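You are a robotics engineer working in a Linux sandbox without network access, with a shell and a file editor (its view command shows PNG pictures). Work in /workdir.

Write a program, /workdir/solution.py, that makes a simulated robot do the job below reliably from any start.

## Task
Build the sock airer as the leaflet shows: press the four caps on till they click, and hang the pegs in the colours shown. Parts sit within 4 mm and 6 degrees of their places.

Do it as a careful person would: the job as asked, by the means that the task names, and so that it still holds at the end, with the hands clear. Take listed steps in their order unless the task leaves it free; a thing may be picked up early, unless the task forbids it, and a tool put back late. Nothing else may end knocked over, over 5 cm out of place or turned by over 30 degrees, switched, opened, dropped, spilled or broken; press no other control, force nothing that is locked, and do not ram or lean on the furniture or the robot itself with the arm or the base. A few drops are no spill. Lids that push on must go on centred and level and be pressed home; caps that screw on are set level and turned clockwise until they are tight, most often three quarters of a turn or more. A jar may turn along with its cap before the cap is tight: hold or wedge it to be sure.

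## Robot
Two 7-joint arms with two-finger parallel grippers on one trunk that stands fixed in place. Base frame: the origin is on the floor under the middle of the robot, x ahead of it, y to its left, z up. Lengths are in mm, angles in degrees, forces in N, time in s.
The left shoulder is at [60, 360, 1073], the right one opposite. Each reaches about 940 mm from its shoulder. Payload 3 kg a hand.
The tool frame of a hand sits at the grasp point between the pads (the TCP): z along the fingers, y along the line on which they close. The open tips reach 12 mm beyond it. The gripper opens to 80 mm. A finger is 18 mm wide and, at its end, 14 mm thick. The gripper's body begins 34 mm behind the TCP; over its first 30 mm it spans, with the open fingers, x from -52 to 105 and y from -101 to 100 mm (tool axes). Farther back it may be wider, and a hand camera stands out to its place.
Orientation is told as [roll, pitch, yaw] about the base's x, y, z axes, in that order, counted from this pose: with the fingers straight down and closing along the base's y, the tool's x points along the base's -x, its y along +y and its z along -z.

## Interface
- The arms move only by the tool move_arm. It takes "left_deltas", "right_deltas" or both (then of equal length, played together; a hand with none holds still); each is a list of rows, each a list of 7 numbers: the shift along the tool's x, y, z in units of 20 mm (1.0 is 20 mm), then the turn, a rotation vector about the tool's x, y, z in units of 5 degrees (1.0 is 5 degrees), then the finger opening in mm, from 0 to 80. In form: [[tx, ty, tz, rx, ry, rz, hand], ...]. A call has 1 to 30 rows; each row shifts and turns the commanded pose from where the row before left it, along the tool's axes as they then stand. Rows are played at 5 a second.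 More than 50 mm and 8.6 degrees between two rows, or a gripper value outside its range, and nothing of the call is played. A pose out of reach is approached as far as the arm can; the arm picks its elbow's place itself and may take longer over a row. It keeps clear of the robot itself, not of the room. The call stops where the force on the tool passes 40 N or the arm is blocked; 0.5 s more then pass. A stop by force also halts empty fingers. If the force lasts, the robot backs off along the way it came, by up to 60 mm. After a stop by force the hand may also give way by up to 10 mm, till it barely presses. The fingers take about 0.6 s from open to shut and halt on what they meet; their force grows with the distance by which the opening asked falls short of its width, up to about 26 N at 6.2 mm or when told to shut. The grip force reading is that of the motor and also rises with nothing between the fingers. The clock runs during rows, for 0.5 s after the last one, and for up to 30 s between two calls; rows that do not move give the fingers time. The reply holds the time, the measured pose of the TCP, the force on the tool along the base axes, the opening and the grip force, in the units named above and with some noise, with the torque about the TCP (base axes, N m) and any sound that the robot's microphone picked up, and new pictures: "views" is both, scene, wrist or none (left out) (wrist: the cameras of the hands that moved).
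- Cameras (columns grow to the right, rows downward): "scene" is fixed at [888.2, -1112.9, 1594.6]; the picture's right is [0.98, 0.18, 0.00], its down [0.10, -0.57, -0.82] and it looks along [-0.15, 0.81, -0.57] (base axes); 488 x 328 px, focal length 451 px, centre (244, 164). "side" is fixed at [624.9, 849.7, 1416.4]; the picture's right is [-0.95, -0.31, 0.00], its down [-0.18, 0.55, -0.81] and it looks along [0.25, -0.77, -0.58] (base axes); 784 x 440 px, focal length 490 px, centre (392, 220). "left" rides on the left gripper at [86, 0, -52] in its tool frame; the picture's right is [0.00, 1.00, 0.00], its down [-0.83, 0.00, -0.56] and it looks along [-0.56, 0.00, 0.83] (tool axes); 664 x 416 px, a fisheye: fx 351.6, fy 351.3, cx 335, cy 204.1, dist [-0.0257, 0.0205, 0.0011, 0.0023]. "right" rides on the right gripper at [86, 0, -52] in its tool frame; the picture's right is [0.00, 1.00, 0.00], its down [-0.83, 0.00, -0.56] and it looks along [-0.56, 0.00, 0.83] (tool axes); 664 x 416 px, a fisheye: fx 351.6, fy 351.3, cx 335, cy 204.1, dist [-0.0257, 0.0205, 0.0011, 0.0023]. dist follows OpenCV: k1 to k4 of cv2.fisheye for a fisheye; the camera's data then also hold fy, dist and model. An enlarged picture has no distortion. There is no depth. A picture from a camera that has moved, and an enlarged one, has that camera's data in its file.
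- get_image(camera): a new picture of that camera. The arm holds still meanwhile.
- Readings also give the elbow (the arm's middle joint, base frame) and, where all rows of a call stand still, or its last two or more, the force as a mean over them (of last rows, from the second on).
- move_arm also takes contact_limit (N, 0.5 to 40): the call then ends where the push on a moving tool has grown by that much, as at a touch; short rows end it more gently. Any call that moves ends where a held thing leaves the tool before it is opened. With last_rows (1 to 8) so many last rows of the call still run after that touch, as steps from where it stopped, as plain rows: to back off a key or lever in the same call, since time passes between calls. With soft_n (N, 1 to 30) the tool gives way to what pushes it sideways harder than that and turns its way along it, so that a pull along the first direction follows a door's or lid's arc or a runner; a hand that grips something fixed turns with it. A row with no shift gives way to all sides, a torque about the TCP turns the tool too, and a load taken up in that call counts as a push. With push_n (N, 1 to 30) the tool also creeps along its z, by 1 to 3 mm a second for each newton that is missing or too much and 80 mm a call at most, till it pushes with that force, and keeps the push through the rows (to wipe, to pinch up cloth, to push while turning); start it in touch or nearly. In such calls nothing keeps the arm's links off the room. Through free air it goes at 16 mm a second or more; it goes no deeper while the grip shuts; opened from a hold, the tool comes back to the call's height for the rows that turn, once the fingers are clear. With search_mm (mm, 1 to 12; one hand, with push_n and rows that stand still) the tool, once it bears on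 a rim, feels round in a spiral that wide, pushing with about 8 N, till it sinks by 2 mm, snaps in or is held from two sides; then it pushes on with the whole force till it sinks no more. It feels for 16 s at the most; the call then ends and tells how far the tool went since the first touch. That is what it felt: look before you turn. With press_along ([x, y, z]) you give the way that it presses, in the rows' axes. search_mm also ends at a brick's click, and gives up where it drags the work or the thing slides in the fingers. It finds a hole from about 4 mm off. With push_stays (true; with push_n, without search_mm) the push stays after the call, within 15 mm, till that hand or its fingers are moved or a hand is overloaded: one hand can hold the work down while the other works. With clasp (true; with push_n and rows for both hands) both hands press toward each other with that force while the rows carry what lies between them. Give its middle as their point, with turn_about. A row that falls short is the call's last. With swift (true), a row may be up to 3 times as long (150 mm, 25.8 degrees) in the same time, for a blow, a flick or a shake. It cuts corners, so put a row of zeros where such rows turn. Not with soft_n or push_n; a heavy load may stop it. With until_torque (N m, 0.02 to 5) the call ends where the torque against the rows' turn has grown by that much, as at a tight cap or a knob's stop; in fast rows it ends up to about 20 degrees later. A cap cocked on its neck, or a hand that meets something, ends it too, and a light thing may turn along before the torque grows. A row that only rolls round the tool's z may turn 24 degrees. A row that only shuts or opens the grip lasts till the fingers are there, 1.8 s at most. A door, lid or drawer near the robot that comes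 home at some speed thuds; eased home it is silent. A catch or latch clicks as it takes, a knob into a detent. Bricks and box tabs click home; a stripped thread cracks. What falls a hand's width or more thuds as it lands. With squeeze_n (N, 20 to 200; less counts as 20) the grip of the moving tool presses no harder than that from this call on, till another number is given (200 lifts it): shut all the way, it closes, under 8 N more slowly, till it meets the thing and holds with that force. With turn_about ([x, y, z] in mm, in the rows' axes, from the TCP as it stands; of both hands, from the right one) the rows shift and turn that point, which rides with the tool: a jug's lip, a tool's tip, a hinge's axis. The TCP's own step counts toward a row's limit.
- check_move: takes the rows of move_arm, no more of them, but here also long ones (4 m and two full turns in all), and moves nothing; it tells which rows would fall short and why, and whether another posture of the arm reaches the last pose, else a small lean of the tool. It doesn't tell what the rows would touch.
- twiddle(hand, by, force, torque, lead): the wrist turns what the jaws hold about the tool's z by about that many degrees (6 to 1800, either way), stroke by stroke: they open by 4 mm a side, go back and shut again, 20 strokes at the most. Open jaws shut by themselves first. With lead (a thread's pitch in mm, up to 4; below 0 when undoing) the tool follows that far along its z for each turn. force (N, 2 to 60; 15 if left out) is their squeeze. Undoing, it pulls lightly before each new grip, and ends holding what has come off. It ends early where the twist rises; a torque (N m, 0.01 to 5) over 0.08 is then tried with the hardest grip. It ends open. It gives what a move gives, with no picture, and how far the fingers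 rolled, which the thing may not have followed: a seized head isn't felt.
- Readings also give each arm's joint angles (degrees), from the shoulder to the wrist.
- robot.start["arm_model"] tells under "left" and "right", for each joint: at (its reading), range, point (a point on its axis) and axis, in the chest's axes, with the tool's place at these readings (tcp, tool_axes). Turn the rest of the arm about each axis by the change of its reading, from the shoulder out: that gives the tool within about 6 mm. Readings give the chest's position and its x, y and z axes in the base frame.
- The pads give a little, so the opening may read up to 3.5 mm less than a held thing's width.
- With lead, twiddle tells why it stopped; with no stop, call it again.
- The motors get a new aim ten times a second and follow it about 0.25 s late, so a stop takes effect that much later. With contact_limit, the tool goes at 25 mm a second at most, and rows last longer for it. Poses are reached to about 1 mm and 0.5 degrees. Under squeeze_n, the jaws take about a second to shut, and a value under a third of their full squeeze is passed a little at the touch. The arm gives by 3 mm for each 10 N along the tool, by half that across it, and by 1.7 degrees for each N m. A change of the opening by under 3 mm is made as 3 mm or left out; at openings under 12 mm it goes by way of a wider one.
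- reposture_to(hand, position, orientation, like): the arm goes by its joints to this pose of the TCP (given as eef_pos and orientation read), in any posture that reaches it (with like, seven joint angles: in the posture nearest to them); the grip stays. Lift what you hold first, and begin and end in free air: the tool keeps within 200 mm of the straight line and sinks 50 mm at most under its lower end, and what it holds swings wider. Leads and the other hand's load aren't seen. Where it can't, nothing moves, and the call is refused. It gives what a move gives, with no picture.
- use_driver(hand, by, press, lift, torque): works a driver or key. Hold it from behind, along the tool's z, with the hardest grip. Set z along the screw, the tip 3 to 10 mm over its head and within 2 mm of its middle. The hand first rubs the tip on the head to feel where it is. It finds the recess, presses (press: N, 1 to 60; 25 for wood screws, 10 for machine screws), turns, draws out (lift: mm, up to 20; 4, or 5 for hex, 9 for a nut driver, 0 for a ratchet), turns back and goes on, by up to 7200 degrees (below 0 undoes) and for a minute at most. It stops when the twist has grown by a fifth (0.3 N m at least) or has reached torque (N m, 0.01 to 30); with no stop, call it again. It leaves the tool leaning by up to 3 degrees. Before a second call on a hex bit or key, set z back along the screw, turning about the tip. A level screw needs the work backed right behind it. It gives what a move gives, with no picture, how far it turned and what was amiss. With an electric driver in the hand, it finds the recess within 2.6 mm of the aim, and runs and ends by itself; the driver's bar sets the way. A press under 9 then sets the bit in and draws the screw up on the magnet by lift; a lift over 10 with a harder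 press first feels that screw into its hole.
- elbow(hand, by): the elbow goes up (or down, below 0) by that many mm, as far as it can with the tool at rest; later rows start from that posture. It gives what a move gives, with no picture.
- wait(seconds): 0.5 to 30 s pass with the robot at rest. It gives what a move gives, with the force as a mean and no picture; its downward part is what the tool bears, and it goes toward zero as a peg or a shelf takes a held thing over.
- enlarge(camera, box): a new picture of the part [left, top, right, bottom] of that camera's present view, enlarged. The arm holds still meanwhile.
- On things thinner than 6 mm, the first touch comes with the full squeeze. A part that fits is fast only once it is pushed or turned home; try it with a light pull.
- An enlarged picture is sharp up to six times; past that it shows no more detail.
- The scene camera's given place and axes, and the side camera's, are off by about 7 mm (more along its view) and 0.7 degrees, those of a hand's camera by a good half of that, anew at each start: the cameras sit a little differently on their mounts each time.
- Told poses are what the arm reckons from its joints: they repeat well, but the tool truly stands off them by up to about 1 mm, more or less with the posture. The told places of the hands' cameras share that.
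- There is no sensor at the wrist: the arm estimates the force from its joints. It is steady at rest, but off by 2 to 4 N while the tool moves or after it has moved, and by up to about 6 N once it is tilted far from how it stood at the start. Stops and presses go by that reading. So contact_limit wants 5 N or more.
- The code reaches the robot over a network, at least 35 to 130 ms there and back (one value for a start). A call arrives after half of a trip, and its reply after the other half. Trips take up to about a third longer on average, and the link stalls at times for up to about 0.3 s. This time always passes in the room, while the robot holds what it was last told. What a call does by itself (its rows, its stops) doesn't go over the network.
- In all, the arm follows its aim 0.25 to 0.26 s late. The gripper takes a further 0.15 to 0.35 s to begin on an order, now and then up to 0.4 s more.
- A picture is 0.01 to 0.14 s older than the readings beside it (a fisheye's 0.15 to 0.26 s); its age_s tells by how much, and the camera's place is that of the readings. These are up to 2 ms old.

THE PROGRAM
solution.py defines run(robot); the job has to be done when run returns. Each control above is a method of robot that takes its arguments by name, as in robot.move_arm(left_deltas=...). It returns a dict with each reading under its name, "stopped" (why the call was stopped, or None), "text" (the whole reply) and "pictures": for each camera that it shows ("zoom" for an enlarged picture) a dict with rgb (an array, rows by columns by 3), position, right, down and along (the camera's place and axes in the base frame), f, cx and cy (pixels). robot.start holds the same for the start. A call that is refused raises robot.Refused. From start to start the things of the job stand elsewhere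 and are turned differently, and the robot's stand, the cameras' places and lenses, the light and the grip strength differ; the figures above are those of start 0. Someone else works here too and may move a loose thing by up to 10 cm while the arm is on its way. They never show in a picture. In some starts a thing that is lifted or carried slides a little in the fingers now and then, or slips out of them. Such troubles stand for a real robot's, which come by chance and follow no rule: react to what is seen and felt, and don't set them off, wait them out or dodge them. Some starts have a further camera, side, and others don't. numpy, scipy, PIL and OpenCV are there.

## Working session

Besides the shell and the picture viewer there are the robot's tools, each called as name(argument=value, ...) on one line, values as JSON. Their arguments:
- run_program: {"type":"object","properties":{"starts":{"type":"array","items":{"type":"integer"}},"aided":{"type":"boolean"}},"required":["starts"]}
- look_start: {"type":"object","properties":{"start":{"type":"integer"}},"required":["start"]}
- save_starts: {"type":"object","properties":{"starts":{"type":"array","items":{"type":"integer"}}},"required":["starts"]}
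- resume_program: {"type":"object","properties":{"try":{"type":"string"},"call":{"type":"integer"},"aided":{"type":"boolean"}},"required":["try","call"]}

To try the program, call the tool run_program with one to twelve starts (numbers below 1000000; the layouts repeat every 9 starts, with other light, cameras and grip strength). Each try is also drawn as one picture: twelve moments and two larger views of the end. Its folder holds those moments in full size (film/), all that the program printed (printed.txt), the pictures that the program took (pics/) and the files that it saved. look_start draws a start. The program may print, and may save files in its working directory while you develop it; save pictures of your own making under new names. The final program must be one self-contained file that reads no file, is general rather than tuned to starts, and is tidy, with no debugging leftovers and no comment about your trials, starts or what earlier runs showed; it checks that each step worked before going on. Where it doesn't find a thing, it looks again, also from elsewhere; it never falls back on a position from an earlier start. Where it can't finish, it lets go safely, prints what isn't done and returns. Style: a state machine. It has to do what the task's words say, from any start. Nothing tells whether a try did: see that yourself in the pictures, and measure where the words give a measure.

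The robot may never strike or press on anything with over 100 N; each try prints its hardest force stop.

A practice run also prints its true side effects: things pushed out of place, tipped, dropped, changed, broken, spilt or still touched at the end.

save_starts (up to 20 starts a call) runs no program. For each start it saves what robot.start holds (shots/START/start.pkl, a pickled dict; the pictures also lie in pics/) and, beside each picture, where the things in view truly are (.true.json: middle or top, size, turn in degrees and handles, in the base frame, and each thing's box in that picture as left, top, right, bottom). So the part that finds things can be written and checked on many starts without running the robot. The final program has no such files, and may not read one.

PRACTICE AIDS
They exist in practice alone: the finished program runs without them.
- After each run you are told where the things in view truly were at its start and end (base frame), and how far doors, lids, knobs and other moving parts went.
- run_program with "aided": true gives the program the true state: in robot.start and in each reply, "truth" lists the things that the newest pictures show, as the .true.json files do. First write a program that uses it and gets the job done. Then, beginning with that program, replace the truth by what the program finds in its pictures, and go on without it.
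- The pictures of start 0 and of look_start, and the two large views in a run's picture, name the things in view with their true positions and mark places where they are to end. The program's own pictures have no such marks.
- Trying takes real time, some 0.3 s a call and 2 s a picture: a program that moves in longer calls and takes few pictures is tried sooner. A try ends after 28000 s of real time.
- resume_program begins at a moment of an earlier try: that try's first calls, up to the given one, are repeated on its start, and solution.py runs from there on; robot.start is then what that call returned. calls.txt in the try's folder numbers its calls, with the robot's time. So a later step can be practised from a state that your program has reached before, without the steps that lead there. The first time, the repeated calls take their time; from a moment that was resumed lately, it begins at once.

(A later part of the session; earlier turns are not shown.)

```bash
cd /workdir/src; cat g_scene.py i_builder.py | cut -c1-200 | head -480
```

```text
# --------------------------------------------------------------------------
# What is known about the table, and the leaflet's steps
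# --------------------------------------------------------------------------

SURE, LIKELY = 0.7, 0.52     # the marks at which a part is taken at once, and at which it is taken at all
CAP_SHADING = 2.45


@dataclass(eq=False)
class Job:
    """One part to be fitted."""
    name: str
    kind: str
    colour: str
    seat: np.ndarray     # where the part belongs, in the base's frame
    on: tuple = ()       # the jobs whose parts carry this one
    part: Part = None    # the part, once it is on
    clicked: bool = False
    done: bool = False
    doubted: bool = False
    given_up: bool = False


def leaflet_jobs(peg_colours):
    """The leaflet's steps in order; peg_colours gives each bar's colours from left to right."""
    level = TRAY_FLOOR + LEG_SHOULDER
    legs = {(row, side): Job(f"{row} {side} leg", "leg", "white", pose_of((x, y, TRAY_FLOOR)))
            for side, y in SIDES.items() for row, x in ROWS.items()}
    rails = {side: Job(f"{side} rail", "rail", "grey", pose_of((0, y, level + SLAT / 2)),
                       (legs["far", side], legs["near", side])) for side, y in SIDES.items()}
    bars = {row: Job(f"{row} bar", "bar", "wood", flat_pose(x, 0, level + 1.5 * SLAT, 90),
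                     (rails["left"], rails["right"])) for row, x in ROWS.items()}
    caps = [Job(f"{row} {side} cap", "cap", "teal", pose_of((x, SIDES[side], level + 2 * SLAT)), (bars[row],))
            for row, x in ROWS.items() for side in ("left", "right")]
    pegs = [Job(f"{colour} peg {k + 1} of the {row} bar", "peg", colour,
                pose_of((x, y, level + 2 * SLAT - PEG_NECK)), (bars[row],))
            for row, x in ROWS.items() for k, (y, colour) in enumerate(zip(PEG_HOLES, peg_colours[row]))]
    return [*legs.values(), *rails.values(), *bars.values(), *caps, *pegs]


class Scene:
    def __init__(self):
        self.base = None
        self.loose, self.jobs = [], []
        self.block, self.backdrop = [], []
        self.clue = None                      # where a missing part seems to be
        self.ground = np.zeros(MAP_SIZE)      # how far each cell is from the table's edge or the leaflet

    @property
    def next_job(self):
        return next((job for job in self.jobs if not (job.done or job.given_up)), None)

    @property
    def fitted(self):
        return [job.part for job in self.jobs if job.part]

    @property
    def airer(self):
        return [self.base] + self.fitted if self.base else []

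    def boxes(self, *without):
        """All that stands on the table."""
        parts = [part for part in self.airer + self.loose if part not in without]
        return self.block + self.backdrop + [item for part in parts for item in part.boxes]

    def parts_for(self, job):
        return [part for part in self.loose if part.is_like(job)]

    def job_for(self, part):
        return next(job for job in self.jobs if part.is_like(job) and not job.part)

    def pegs_round(self, part):
        """The pegs that may be in the hand's way to a fallen part: those on the bars, or those in the block."""
        if self.rides(part):
            return [peg for peg in self.fitted if peg.kind == "peg"]
        return [peg for peg in self.loose if peg.in_block and peg is not part]

    def unhang(self, peg):
        """Counts a hung peg among the fallen parts, so that it is laid aside."""
        job = next(job for job in self.jobs if job.part is peg)
        job.part, job.done, peg.askew = None, False, True
        self.loose.append(peg)

    def doubt(self, job):
        """A part that is missed once is sought at its place on the base; missed again, it has to be fitted anew."""
        job.part.pose = self.base.pose @ job.seat
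        if job.doubted and not any(other.part for other in self.jobs if job in other.on and other.kind == "cap"):
            job.part, job.done = None, False
            for other in self.jobs:
                if not all(support.part for support in other.on):
                    other.part, other.done = None, False
        job.doubted = not job.doubted

    def move_base(self, pose):
        change = pose @ inverse(self.base.pose)
        for part in self.airer + list(filter(self.rides, self.loose)):
            part.pose = change @ part.pose

    @contextmanager
    def airer_at(self, site):
        """Supposes for a moment that the airer stands there."""
        before = [(part, part.pose) for part in self.airer + self.loose]
        self.move_base(site)
        try:
            yield
        finally:
            for part, pose in before:
                part.pose = pose

    def goal(self, job):
        """Where the job's part has to go, as its supports stand."""
        pose = self.base.pose @ job.seat
        if not job.on or not all(support.part for support in job.on):
            return pose
        if len(job.on) == 1:
            bar = job.on[0].part.pose
            level = flat_pose(*bar[:2, 3], self.goal(job.on[0])[2, 3], heading(bar[:3, 0]))
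            return level @ inverse(job.on[0].seat) @ job.seat
        pins = np.array([self.pin(job, support.part) for support in job.on])
        return flat_pose(*pins.mean(0)[:2], pose[2, 3], heading(pins[0] - pins[1]))

    def pin(self, job, part):
        """Where the pin for a slat stands on this leg, or in this rail."""
        if part.kind == "leg":
            return place(part.pose, (LEG_LENGTH - 15) * UP)
        holes = place(part.pose, grid((SOCKET_X, -SOCKET_X), (0,), (SLAT / 2,)))
        return min(holes, key=lambda hole: np.linalg.norm(hole - place(self.base.pose, job.seat[:3, 3])))

    def find_base(self, views):
        table = TableMap(views, [item for part in self.fitted for item in part.boxes])
        found = table.find("base", "teal", 0, np.eye(4))
        if self.base:
            again = Part("base", "teal", self.base.pose)
            found.append((again, table.examine(again)))
        base, mark = max(found, key=lambda item: item[1], default=(None, 0))
        if mark < 0.4:
            raise Trouble("the base is not to be seen")
        yaw, before = heading(base.pose[:3, 0]), heading(self.base.pose[:3, 0]) if self.fitted else 0
        base.pose = flat_pose(*base.pose[:3, 3], before + wrapped(yaw - before, 180))
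        self.base = self.base or base
        self.move_base(base.pose)

    def take_stock(self, views):
        """Finds the base and the loose parts anew; gives the kinds of those that are missing."""
        self.find_base(views)
        table = TableMap(views, [item for part in self.airer for item in part.boxes])
        known, self.loose, self.clue = self.loose, [], None
        found = [item for (kind, colour), count in self.missing().items()
                 for item in table.find(kind, colour, count, RESTING[kind][0])]
        for part, mark in sorted(found, key=lambda item: -item[1]):
            if mark > SURE and self.missing()[part.kind, part.colour] and self.has_room_for(part):
                self.loose.append(part)
        self.locate_block()
        self.backdrop = []
        self.ground, self.backdrop = TableMap(views, widened(self.boxes(), 3)).ground()
        self.loose = [part for part in self.loose if self.is_on_table(part)]
        for kind, colour in sorted(self.missing().elements(), key=lambda item: item[0] == "cap"):
            table = TableMap(views, [item for part in self.airer + self.loose for item in part.boxes])
            found += [item for resting in RESTING[kind][1:] for item in table.find(kind, colour, 0, resting)]
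            self.seek(table, Part(kind, colour, np.eye(4), askew=True), [part for part, mark in found if mark > 0.45], known)
        self.locate_block()
        return list(self.missing().elements())

    def missing(self):
        wanted = Counter((job.kind, job.colour) for job in self.jobs if not (job.part or job.given_up))
        return wanted - Counter((part.kind, part.colour) for part in self.loose)

    def is_on_table(self, part):
        return self.ground[cells_of(part.centre)] > 0

    def has_room_for(self, part):
        return all(overlap(part, other) < (0.3 if part.askew or other.askew else 0.05) for other in self.loose + self.airer)

    def is_in_tray(self, part):
        return np.all(np.abs(place(inverse(self.base.pose), part.core)[:, :2]) < TRAY_HALF, axis=1).any()

    def rides(self, part):
        return part.askew and self.is_in_tray(part)

    def could_rest(self, part):
        if part.askew:
            gap = min(Boxes(self.boxes()).distance(part.skin).min(), part.skin[:, 2].min() - TABLE)
            plausible = gap < 10 and (part.off_level > 5 or self.is_in_tray(part))
        else:
            plausible = part.in_block or Boxes(self.block).distance(part.centre) > 0
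        return plausible and self.has_room_for(part) and self.is_on_table(part)

    def seek(self, table, wanted, doubtful, known):
        """Looks for a part that is not plainly in view: it may have fallen on something, or be hidden."""
        alike = [item for part in self.loose + self.airer for item in part.boxes
                 if likeness(np.array(COLOURS[part.colour]), wanted.colour) > 0.3]
        points = table.cloud(wanted.colour, self.backdrop + widened(alike, 3))
        known = [part for part in known if part.is_like(wanted) and self.has_room_for(part)
                 and table.share_of("table", part.core) < 0.45]
        guesses = [replace(part) for part in doubtful + known if part.is_like(wanted)
                   and all(overlap(part, other) < 0.6 for other in self.loose)]
        poses = table.free_guesses(wanted.kind, points) + [part.pose for part in guesses if not part.askew]
        guesses += [replace(wanted, pose=pose) for pose in poses]
        marked = [(part, table.examine_in_space(part, FREE if part.askew else FLAT) - 0.05 * part.askew
                   + 0.08 * any(part.in_block and overlap(part, other) > 0.8 for other in known)) for part in guesses]
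        marked += self.in_tray(table, wanted, [part for part, mark in marked if mark > 0.3])
        if wanted.kind not in ("cap", "peg"):       # it may lie close against others of its colour
            rest = TableMap(table.views, table.blockers + widened(alike, 3))
            found = rest.find(wanted.kind, wanted.colour, 0, RESTING[wanted.kind][0])
            marked += [(part, mark - 0.1) for part, mark in found]
        marked = [(part, mark) for part, mark in marked if self.could_rest(part)]
        part, _ = max(marked + [(part, LIKELY) for part in known + [None]], key=lambda item: item[1])
        if part:
            self.loose.append(part)
        if part and part.askew:
            self.clue = part.centre
        elif not part and len(points) >= 5:
            self.clue = np.median(points, axis=0)

    def in_tray(self, table, wanted, guesses):
        """Marked poses of a part on the tray's floor. A cap has the tray's colour, and shows only by its shading."""
        floor = TABLE + TRAY_FLOOR
        if wanted.kind == "cap":
            rims, sockets = self.base.boxes[1:5], self.base.boxes[5:]
            spot, shading = table.shadiest_spot(self.base, widened(rims + self.boxes(self.base), 2) + widened(sockets, 8))
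            return [(replace(wanted, pose=pose_of((*spot[:2], floor))), LIKELY + (shading - CAP_SHADING) / 10)]
        parts = [replace(wanted, pose=toppled(part.kind, part.pose, floor))
                 for part in guesses if self.rides(part) and part.centre[2] < floor + 30]
        return [(part, table.examine_in_space(part, FLAT)) for part in parts]

    def forget(self, part):
        self.loose = [other for other in self.loose if other is not part]

    def locate_block(self):
        pegs = [part for part in self.loose if part.in_block]
        feet = np.array([peg.pose[:3, 3] for peg in pegs])
        if pegs and Boxes(self.block).distance(feet).max() > 0:
            self.block = block_round(pegs)



# --------------------------------------------------------------------------
# The state machine
# --------------------------------------------------------------------------

LOOKOUTS = ((630, 310, 1030, 15), (660, 180, 1060, -15))
ASIDE = ((0, 0), (40, -150), (40, 150), (90, 40))
SEATED = {"leg": (2, 2, 0.5, 1.5, 1.5, 1), "rail": (3, 3, 1, 0.1, 1, 1.5), "bar": (3, 3, 1, 0.1, 1, 1.5),
          "cap": (1.5, 1.5, 3, 1, 1, 0.01), "peg": (1.5, 1.5, 3, 2, 2, 0.01)}
PLAY = {"leg": (4, 4, 0.01, 1, 1, 1), "rail": (4, 4, 0.01, 0.01, 0.01, 2), "bar": (4, 4, 0.01, 0.01, 0.01, 2)}
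HOPS = (0, 2.5, -2.5, 5, -5)      # tries at a seat, along the line of sight, where the camera is least sure
MOST_VIEWS = 11
MOST_SETBACKS = 12       # in a row, with no part fitted in between
MOST_DETOURS = 24        # likewise: moves of parts or of the base that fit nothing


class State(Enum):
    LOOK_ROUND = auto()
    READ_LEAFLET = auto()
    TAKE_STOCK = auto()
    LOOK_CLOSER = auto()
    CHOOSE = auto()
    BRING_HOME = auto()
    MOVE_BASE = auto()
    RETRIEVE = auto()
    MAKE_ROOM = auto()
    NUDGE = auto()
    FISH = auto()
    SIGHT_SEAT = auto()
    REACH = auto()
    GRASP = auto()
    LAY_DOWN = auto()
    ALIGN = auto()
    INSERT = auto()
    PRESS = auto()
    RELEASE = auto()
    VERIFY = auto()
    TAMP = auto()
    RECOVER = auto()
    GIVE_UP = auto()
    INSPECT = auto()
    FINISH = auto()
    DONE = auto()


class Builder:
    """Each state is the method of the same name, which gives the next state."""

    def __init__(self, robot):
        self.robot = robot
        self.arms = [Arm(robot, "right"), Arm(robot, "left")]
        self.scene = Scene()
        self.planner, self.hauler = Planner(self.scene, self.arms), Hauler(self.scene, self.arms)
        self.views, self.stale = [], True
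        self.transfer = self.haul = self.stray = self.catch = self.failed = None
        self.setbacks = self.detours = self.searches = self.tries = 0

    def run(self, state=State.LOOK_ROUND):
        while state is not State.DONE:
            try:
                state = getattr(self, state.name.lower())()
            except (Trouble, self.robot.Refused) as trouble:
                print(f"Setback in {state.name}: {trouble}")
                self.setbacks, self.failed = self.setbacks + 1, state
                state = State.RECOVER if self.setbacks < MOST_SETBACKS else State.GIVE_UP

    def drive(self, arm, target, opening=None, onward=()):
        """Takes a hand to the target, in a posture that also suits the poses it is to go on to."""
        way = paced([arm.pose, *self.planner.route(arm, target)], 15, 3)
        stop, swivel = self.planner.swivel_on(arm, way, list(onward))
        if swivel:
            arm.go(*way[:stop + 1], rest=1)
            arm.swivel(swivel)
        arm.go(*way[stop:], rest=2, opening=opening)

    def travel(self, arm, target, opening=None, onward=()):
        for other in self.arms:
            if other is not arm:
                self.park(other)
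        self.drive(arm, target, opening, onward)

    def park(self, arm):
        if not arm.parked:
            self.drive(arm, arm.parking)

    def go_to_lookout(self, arm, lookout, opening):
        (x, y, z, lean), (dx, dy) = lookout, ASIDE[self.searches % len(ASIDE)]
        self.travel(arm, pose_of((x + dx, arm.side * (y + dy), z), hand_axes(0, lean)), opening)

    # ---- finding out how things stand

    def look_round(self):
        self.views = self.views if self.searches else []
        for arm in self.arms:
            self.go_to_lookout(arm, LOOKOUTS[0], 80)
            if not arm.calibrated:
                arm.calibrate()
            down = arm.look()
            arm.table_tone = down.table_tone = commonest_tone(down)
            self.go_to_lookout(arm, LOOKOUTS[1], 80)
            self.views += [down, arm.look()]
        return State.TAKE_STOCK if self.scene.jobs else State.READ_LEAFLET

    def read_leaflet(self):
        for arm, view in zip(self.arms[::-1], self.views[::-2]):
            for window in plan_windows(view):
                self.go_to_lookout(arm, LOOKOUTS[1], 80)
                colours = read_plan(arm.enlarge(window))
                if colours:
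                    print("Pegs from left to right:", colours)
                    self.scene.jobs = leaflet_jobs(colours)
                    return State.TAKE_STOCK
        self.searches += 1
        raise Trouble("the leaflet's plan is not to be seen")

    def take_stock(self):
        self.searches += 1
        self.views = self.views[-MOST_VIEWS:]
        missing = self.scene.take_stock(self.views)
        if missing:
            print("Not seen yet:", ", ".join(f"{colour} {kind}" for kind, colour in missing))
        has_clue = self.scene.clue is not None
        if self.searches == 1 and (has_clue or missing and self.scene.fitted):
            return State.LOOK_CLOSER
        if missing and self.searches < len(ASIDE) and not any(part.askew for part in self.scene.loose):
            return State.LOOK_CLOSER if has_clue and self.searches % 2 else State.LOOK_ROUND
        self.stale, self.searches = False, 0
        return State.CHOOSE

    def look_closer(self):
        """Looks from three sides at where a missing part seems to be, or else into the tray."""
        point = self.scene.base.centre if self.scene.clue is None else self.scene.clue
        for yaws in ((60, 90, 120), (-30, 0, 30), (-60, -90, -120)):
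            self.views.append(self.look_at(point, 230, self.arms, None, yaws))
        return State.TAKE_STOCK

    def choose(self):
        if self.stale:
            return State.LOOK_ROUND
        scene, planner, job = self.scene, self.planner, self.scene.next_job
        if job is None:
            return State.INSPECT
        self.detours += 1
        if self.detours > MOST_DETOURS + self.setbacks:
            return State.GIVE_UP
        if job.part:
            return self.tamp_again(job)
        astray = not (scene.fitted and self.failed is State.BRING_HOME) and self.hauler.way_home()
        if not scene.fitted:
            if astray:
                return State.BRING_HOME
            self.transfer = planner.laying_aside(planner.caps_shut_in())
            if self.transfer:
                return State.REACH
        parts = [part for part in scene.parts_for(job) if not part.askew]
        fallen = [part for part in scene.loose if part.askew and (self.setbacks < 6 or part.is_like(job) and not parts)]
        if fallen:
            self.stray = max(fallen, key=lambda part: part.centre[2])
            return State.RETRIEVE
        if not parts:
            self.setbacks += 3       # each search for it has been thorough
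            raise Trouble(f"there is no part for the {job.name}")
        with scene.airer_at(SITE if astray else scene.base.pose):
            self.transfer = planner.direct(job, parts) or planner.relay(job, parts)
        if not self.transfer:
            self.stray = parts[self.setbacks % len(parts)]
            return State.RETRIEVE
        if astray:
            return State.BRING_HOME
        return State.SIGHT_SEAT if self.transfer.job and job.kind in ("leg", "rail", "bar") else State.REACH

    # ---- moving the base

    def bring_home(self):
        way = self.hauler.way_home()
        in_the_way = self.hauler.parts_in(way)
        if not in_the_way:
            return self.haul_toward(way[0])
        self.transfer, self.stray = self.planner.laying_aside(in_the_way, self.hauler.sweep(way)), in_the_way[0]
        return State.REACH if self.transfer else State.RETRIEVE

    def haul_toward(self, site):
        self.haul = self.hauler.haul(site)
        if not self.haul:
            raise Trouble("no hand can move the base")
        return State.MOVE_BASE

    def find_base(self, view, reach, pivot=None):
        base = self.scene.base
        fit = fit_shape([(view, base.shape)], base.colour, base.pose, FLAT, reach, pivot=pivot,
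                        blockers=self.scene.boxes(base))
        if not fit.good(0.45):
            raise Trouble("the base is not where it was")
        self.scene.move_base(fit.pose)

    def move_base(self):
        haul, base, bare = self.haul, self.scene.base, not self.scene.fitted
        arm = haul.arm
        self.travel(arm, raised(base.pose @ haul.clear, 80), haul.opening, [base.pose @ haul.clear])
        if bare:
            self.find_base(arm.look(), 7)
        arm.go(raised(base.pose @ haul.clear, 25))
        if arm.feel(base.pose @ haul.clear)["stopped"]:
            raise Trouble("the fingers met something over the base")
        if haul.shuts:
            arm.grip(0)
        way = [slid(base.pose, haul.site, share) @ haul.bearing for share in np.linspace(0, 1, 31)]
        stopped = arm.follow(way, step=10, turning=4)["stopped"]
        reached = arm.pose @ inverse(haul.bearing)
        self.scene.move_base(flat_pose(*reached[:2, 3], TABLE, heading(reached[:3, 0])))
        if haul.shuts:
            arm.grip(haul.opening)
        arm.go(*(raised(base.pose @ haul.clear, by) for by in (5, 80)), step=16, rest=2)
        if stopped:
            raise Trouble("the base does not slide")
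        if not bare:
            return State.LOOK_ROUND
        self.find_base(arm.look(), 16)
        return State.CHOOSE

    # ---- getting at a part that has fallen on something, or lies out of reach

    def retrieve(self):
        keep_out = self.hauler.sweep(self.hauler.way_home())
        has_outline = not (self.stray.kind == "cap" and self.scene.rides(self.stray))
        self.transfer = self.planner.laying_aside([self.stray] * has_outline, keep_out)
        if self.transfer:
            return State.REACH
        catch = self.catch = Angler(self.scene, self.stray).catch(self.arms)
        if catch:
            (tool,), (held,), opening = catch.touch.tools, catch.touch.outcomes, catch.touch.opening
            self.transfer = self.planner.landing(catch.arm, catch.part, tool, held, opening, keep_out)
        return State.FISH if self.transfer else State.MAKE_ROOM

    def make_room(self):
        """Takes away a peg that is in the hand's way, or nudges the part, or moves the airer."""
        scene, part = self.scene, self.stray
        pegs = scene.pegs_round(part)
        blocked = pegs and Angler(scene, part, pegs).catch(self.arms)
        if not blocked:
            self.catch = Nudger(scene, part).catch(self.arms)
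            if self.catch:
                return State.NUDGE
            blocked = pegs and Nudger(scene, part, pegs).catch(self.arms)
```

```bash
cd /workdir/src; sed -n 246,604p i_builder.py
```

```text
        if blocked:
            return self.take_away(min(pegs, key=blocked.room_from))
        way = way_to_free(part, self.hauler, Angler) or way_to_free(part, self.hauler, Nudger) or self.hauler.way_home()
        if not way:
            self.planner.failed_picks.clear()
            raise Trouble(f"no hand can fetch the {part.colour} {part.kind}")
        return self.haul_toward(way[0])

    def take_away(self, peg):
        if peg in self.scene.fitted:
            self.scene.unhang(peg)
        self.transfer = self.planner.laying_aside([peg], self.hauler.sweep(self.hauler.way_home()))
        if not self.transfer:
            raise Trouble(f"the {peg.colour} peg is in the way")
        return State.REACH

    def wriggle_in(self):
        arm, way_in = self.catch.arm, self.catch.way_out[:0:-1]
        self.travel(arm, way_in[0], self.catch.touch.opening, self.catch.way_out[::-1])
        return arm.thread(way_in, 10)

    def wriggle_out(self):
        arm = self.catch.arm
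        if not any(arm.thread(self.catch.way_out, limit) for limit in (10, 20, 30)):
            raise Trouble(f"the {arm.name} hand is hemmed in")

    def nudge(self):
        arm, touch = self.catch.arm, self.catch.touch
        if self.wriggle_in():
            if touch.presses:
                arm.feel(raised(arm.pose, -3 * DRAG_GAP), 5, step=2)
            start = raised(arm.pose, -1.5 * touch.presses)
            arm.follow([start, shifted(start, touch.strokes[0])], step=5, contact_limit=20 if touch.presses else 10)
        self.wriggle_out()
        self.scene.forget(self.catch.part)
        self.stale = True
        return State.CHOOSE

    def fish(self):
        arm, part = self.catch.arm, self.catch.part
        if self.wriggle_in():
            arm.grip(0)
            if 7 < arm.opening < part.shape.width + 8:
                self.take_hold()
            else:
                arm.grip(self.catch.touch.opening)
        self.wriggle_out()
        if not arm.load:
            raise Trouble(f"the fingers missed the {part.kind}")
        part.askew = True
        return State.LAY_DOWN

    # ---- fetching a part

    def find_fitted(self, job, view, pivot):
        """Sees where a part that is already on really stands, round that point."""
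        scene, part = self.scene, job.part
        fit = fit_shape([(view, part.shape)], part.colour, part.pose, PLAY[part.kind], 6, pivot=pivot,
                        blockers=scene.boxes(part))
        if not fit.good(0.45):
            scene.doubt(job)
            raise Trouble(f"the {job.name} is not where it was")
        if part.kind != "leg" and np.linalg.norm(place(fit.pose, part.shape.core) - part.core, axis=1).max() > 6:
            scene.move_base(fit.pose @ inverse(part.pose) @ scene.base.pose)       # the whole airer has been pushed
            self.stale = True
        part.pose, job.doubted = fit.pose, False

    def look_at(self, point, distance, arms, part, yaws=range(0, 360, 30)):
        arm, tool = self.planner.viewpoint(point, distance, arms, self.scene.boxes(part), yaws)
        self.travel(arm, tool)
        return arm.look()

    def sight_seat(self):
        """A leg or slat in the hand spoils the view of its seat, so that is looked at first."""
        job, arms = self.transfer.job, [self.transfer.arm]
        if job.kind == "leg":
            mouth = place(self.scene.goal(job), SINK["leg"] * UP)
            self.find_base(self.look_at(mouth, 150, arms, self.scene.base), 6, mouth)
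        for support in job.on:
            pin = self.scene.pin(job, support.part)
            self.find_fitted(support, self.look_at(pin, 150, arms, support.part), pin)
        return State.REACH

    def reach(self):
        transfer, scene = self.transfer, self.scene
        arm, part = transfer.arm, transfer.part
        self.travel(arm, transfer.pick @ BACKED_OFF, transfer.first_opening, [transfer.pick])
        view = arm.look()
        fit = refit_closely(part, view, scene.boxes(part))
        if not fit.good(0.5 if self.setbacks or part.askew else 0.7):
            raise Trouble(f"the {part.kind} is not where it was")
        shift, angle = apart(part.pose, fit.pose)
        part.pose = fit.pose
        if shift > 12 or angle > 15:
            return State.CHOOSE
        fingers = place(transfer.pick, finger_balls(transfer.first_opening)[:, :3])
        for other in scene.loose:
            if other is not part and Boxes(other.boxes).distance(fingers).min() < 10:
                fit = refit(other, view, 4, scene.boxes(other))
                other.pose = fit.pose if fit.good(0.7, 60) else other.pose
        transfer.first_opening = self.planner.roomiest_opening(transfer)
        return State.GRASP

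    def grasp(self):
        transfer = self.transfer
        arm, part = transfer.arm, transfer.part
        for aside in (0, 1.3, -1.3):
            pick = transfer.pick @ pose_of(aside * Y)
            arm.go(pick @ pose_of(-25 * UP), step=14, rest=2, opening=transfer.first_opening)
            arm.settle(pick @ pose_of(-25 * UP))
            stopped = arm.feel(pick)["stopped"]
            if not stopped:
                arm.settle(pick)
                break
            if "blocked" in stopped:
                raise Trouble(f"the {arm.name} arm met something on its way to the {part.kind}")
            if part.askew and apart(arm.pose, pick)[0] < 4:
                break
        else:
            raise Trouble(f"the fingers met something beside the {part.kind}")
        arm.grip(0)
        if not arm.holds(transfer.grasp.width or part.shape.width):
            raise Trouble(f"the fingers missed the {part.kind}")
        self.take_hold(aside)
        eased = self.planner.easing(part) @ arm.pose
        arm.go(eased, raised(eased, self.planner.lift_for(part) or LIFT[part.kind]), step=14)
        self.tries = 0
        return State.ALIGN if transfer.job else State.LAY_DOWN

    def take_hold(self, aside=0.0):
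        transfer = self.transfer
        arm, part = transfer.arm, transfer.part
        self.planner.failed_picks.clear()
        transfer.origin = part.pose = part.pose @ transfer.first_twist
        arm.load, arm.hold, arm.span = part, pose_of(aside * Y) @ inverse(arm.pose) @ part.pose, arm.opening

    def lay_down(self):
        transfer = self.transfer
        arm, part = transfer.arm, transfer.part
        down = transfer.spot @ transfer.last_twist @ inverse(arm.hold)
        self.travel(arm, raised(down, LIFT[part.kind]), onward=[down, down @ BACKED_OFF])
        arm.feel(raised(down, -0.5))
        arrived = apart(arm.pose, down)[0] < 3
        self.let_go(arm, transfer.last_opening)
        may_roll = part.kind in ("cap", "peg") and transfer.spot[2, 2] < 0.9
        self.stale |= part.askew or may_roll or not arrived
        part.pose, part.askew = transfer.spot, False
        return State.CHOOSE

    def let_go(self, arm, opening):
        arm.load = None
        arm.grip(opening)
        arm.go(arm.pose @ BACKED_OFF, step=14, rest=2)

    # ---- fitting it

    def seat_pose(self, height=0.0):
        """The tool's pose with the held part that high above its seat."""
        transfer = self.transfer
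        return raised(self.scene.goal(transfer.job) @ transfer.last_twist @ inverse(transfer.arm.hold), height)

    def find_support(self, view):
        job, base = self.transfer.job, self.scene.base
        seat = self.scene.goal(job)[:3, 3]
        if job.kind == "leg":
            # This view is too flat to tell how far off the socket is, so it counts sideways only.
            before, side = base.pose, self.transfer.arm.pose[:3, 1]
            self.find_base(view, 6, seat)
            self.scene.move_base(shifted(before, side * (side @ (self.scene.goal(job)[:3, 3] - seat))))
        elif job.kind in ("cap", "peg"):
            self.find_fitted(job.on[0], view, np.r_[seat[:2], job.on[0].part.centre[2]])

    def align(self):
        arm, part = self.transfer.arm, self.transfer.part
        hover = SINK[part.kind] + HOVER
        self.travel(arm, self.seat_pose(hover), onward=[self.seat_pose(), self.seat_pose() @ BACKED_OFF])
        for leeway in (1, 1.5, 2.5):
            view = arm.look()
            arm.find_load(view, self.scene.boxes(part))
            self.find_support(view)
            shift, angle = apart(arm.pose, self.seat_pose(hover))
            if shift < 2.5 * leeway and angle < 2 * leeway:
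                return State.INSERT
            off_middle = abs(inverse(arm.hold)[0, 3]) > 45
            if off_middle or (shift > 15 or angle > 10) and not self.planner.can_work_at(arm, self.seat_pose(), hover):
                raise Trouble(f"the {part.kind} has slid too far in the fingers")
            arm.go(self.seat_pose(hover), step=8, rest=2)
        raise Trouble(f"the {part.kind} cannot be lined up")

    def insert(self):
        arm, part = self.transfer.arm, self.transfer.part
        seat = shifted(self.seat_pose(), HOPS[self.tries] * np.cross(arm.pose[:3, 1], UP))
        mouth = raised(seat, SINK[part.kind] + 5)
        arm.clicked = False
        arm.go(mouth, step=8)
        arm.settle(mouth)
        for limit in (10,) if part.kind == "peg" else (12, 12, 16):     # a peg swings in the fingers if it is forced
            arm.feel(raised(seat, -1), limit, step=3)
            short = arm.pose[2, 3] - seat[2, 3]
            if short < (6 if part.kind == "cap" else 2.5):
                return State.PRESS if part.kind == "cap" else State.RELEASE
            seat[:2, 3] = arm.pose[:2, 3]       # a chamfer may have led the part aside
        self.tries += 1
        arm.go(raised(seat, SINK[part.kind] + HOVER), step=8, rest=2)
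        if self.tries == len(HOPS):
            raise Trouble(f"the {part.kind} does not go in")
        return State.ALIGN

    def press(self):
        self.transfer.arm.press((13, 22))
        return State.RELEASE

    def release(self):
        transfer = self.transfer
        self.scene.forget(transfer.part)
        transfer.job.part, transfer.job.clicked = transfer.part, transfer.arm.clicked
        transfer.part.pose = self.scene.goal(transfer.job)
        self.let_go(transfer.arm, transfer.last_opening)
        return State.VERIFY

    def is_seated(self, job, view):
        part, goal = job.part, self.scene.goal(job)
        fit = fit_shape([(view, part.shape)], part.colour, goal, SEATED[part.kind], 5, goal[:3, :3],
                        blockers=self.scene.boxes(part))
        offset = (fit.pose - goal)[:3, 3] * (1, 1, 0.6)      # heights are less well seen from above
        return fit.good(0.45, 12) and np.linalg.norm(offset) < 5 and apart(fit.pose, goal)[1] < 4

    def confirm(self, job, view):
        """Checks that the job's part is in its place: in this view or, in doubt, from above."""
        part = job.part
        if not self.is_seated(job, view):
            top = place(part.pose, part.shape.corners[:, 2].max() * UP)
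            if not self.is_seated(job, self.look_at(top, max(130, part.shape.corners[:, 0].max() * 1.5), self.arms, part)):
                job.part, job.done = None, False
                raise Trouble(f"the {job.name} is not in its place")

    def verify(self):
        job, arm = self.transfer.job, self.transfer.arm
        self.confirm(job, arm.look())
        if job.kind == "cap" and not job.clicked:
            return State.TAMP
        job.done, self.setbacks, self.detours = True, 0, 0
        print("Fitted the", job.name)
        return State.CHOOSE

    def tamp(self):
        """Presses on a cap with the tips of the shut fingers."""
        arm, job, cap = self.transfer.arm, self.transfer.job, self.transfer.part
        arm.clicked = False
        if apart(arm.pose, self.seat_pose() @ BACKED_OFF)[0] > 10:
            self.travel(arm, self.seat_pose() @ BACKED_OFF)
        axes = arm.pose[:3, :3]
        edge = (FINGER_HALF * np.clip(-axes[2, 0] / 0.05, -1, 1), 0, TIP)
        touch = pose_of(place(cap.pose, CAP_HEIGHT * UP), axes) @ pose_of(np.negative(edge))
        arm.grip(0)
        arm.go(raised(touch, 10), step=10)
        arm.settle(raised(touch, 8))
        arm.press((20, 30))
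        arm.go(raised(touch, 10), step=10)
        arm.go(self.seat_pose() @ BACKED_OFF, step=14, rest=4, opening=self.transfer.last_opening)
        job.clicked |= arm.clicked
        if not job.clicked:
            job.part = None
            raise Trouble("the cap does not click")
        return State.VERIFY

    def tamp_again(self, job):
        self.transfer = self.planner.direct(job, [job.part])
        if not self.transfer:
            raise Trouble(f"no hand can get at the {job.name}")
        self.transfer.arm.hold = inverse(self.transfer.grasp.pose)
        return State.TAMP

    # ---- setbacks, and the end

    def recover(self):
        transfer = self.transfer
        if transfer and transfer.arm.load:
            arm = transfer.arm
            hover = SINK[arm.load.kind] + HOVER
            at_seat = transfer.job and apart(arm.pose, self.seat_pose())[0] < hover + 10
            if not arm.still_holds():
                if at_seat:
                    return State.RELEASE
            elif transfer.layings < 3:
                if at_seat:
                    arm.follow([raised(arm.pose, self.seat_pose(hover + 30)[2, 3] - arm.pose[2, 3])], step=8)
                self.stale, self.transfer = True, self.way_back(transfer)
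                return State.LAY_DOWN
        elif self.failed in (State.REACH, State.GRASP):
            self.planner.failed_picks.append(transfer.pick)
        self.stale = True
        for arm in self.arms:
            self.get_clear(arm)
        if transfer:
            self.scene.forget(transfer.part)
        self.transfer = None
        return State.CHOOSE

    def way_back(self, transfer):
        """A part that sits as it was grasped goes back where it was; any other goes to a free spot."""
        arm, part = transfer.arm, transfer.part
        back = replace(transfer, spot=transfer.origin, last_twist=np.eye(4), last_opening=transfer.first_opening)
        shift, angle = apart(inverse(arm.hold), transfer.grasp.pose)
        if part.askew or self.failed in (State.INSERT, State.LAY_DOWN) or shift > 4 or angle > 8:
            keep_out = self.hauler.sweep(self.hauler.way_home())
            back = self.planner.landing(arm, part, arm.pose, part.pose, arm.opening + 14, keep_out) or back
        return replace(back, job=None, origin=transfer.origin, layings=transfer.layings + 1)

    def get_clear(self, arm):
        """Sets down what the hand still holds, and draws it back from whatever it is close to."""
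        if arm.load and arm.still_holds():
            arm.follow([raised(arm.pose, TABLE - arm.load.skin[:, 2].min())], contact_limit=6, step=5)
        arm.load = None
        if arm.asked == 0:
            arm.grip(arm.opening + 12)
        if hand_room(arm.pose, arm.opening, Boxes(self.scene.boxes())) < 10:
            arm.follow([arm.pose @ BACKED_OFF], step=14)

    def give_up(self):
        """The other caps and pegs can still go on if one of them cannot; all else ends the job."""
        job = self.scene.next_job
        if not job or job.kind not in ("cap", "peg"):
            return State.FINISH
        print("Giving up on the", job.name)
        job.given_up, self.setbacks, self.detours = True, 0, 0
        return State.RECOVER

    def inspect(self):
        """Looks the finished airer over, and closely at any part that seems amiss."""
        scene = self.scene
        if any(arm.popped for arm in self.arms):
            print("A cap may have come loose.")
            for arm in self.arms:
                arm.popped = False
            for job in scene.jobs:
                job.done &= job.kind != "cap"
            return State.CHOOSE
        arm, tool = self.planner.viewpoint(place(scene.base.pose, 200 * UP), 230, self.arms, [], (0, 180))
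        self.travel(arm, tool, 80)
        view = arm.look()
        for job in scene.jobs:
            if job.done and job.kind in ("cap", "peg"):
                self.confirm(job, view)
        return State.FINISH

    def finish(self):
        for step, arm in itertools.product((self.get_clear, self.park), self.arms):
            try:
                step(arm)
            except (Trouble, self.robot.Refused) as trouble:
                print("While clearing the hands:", trouble)
        undone = [job.name for job in self.scene.jobs if not job.done] if self.scene.jobs else ["whole airer"]
        print("Not done: " + ", ".join(undone) if undone else "The airer is built.")
        return State.DONE


def run(robot):
    Builder(robot).run()
```

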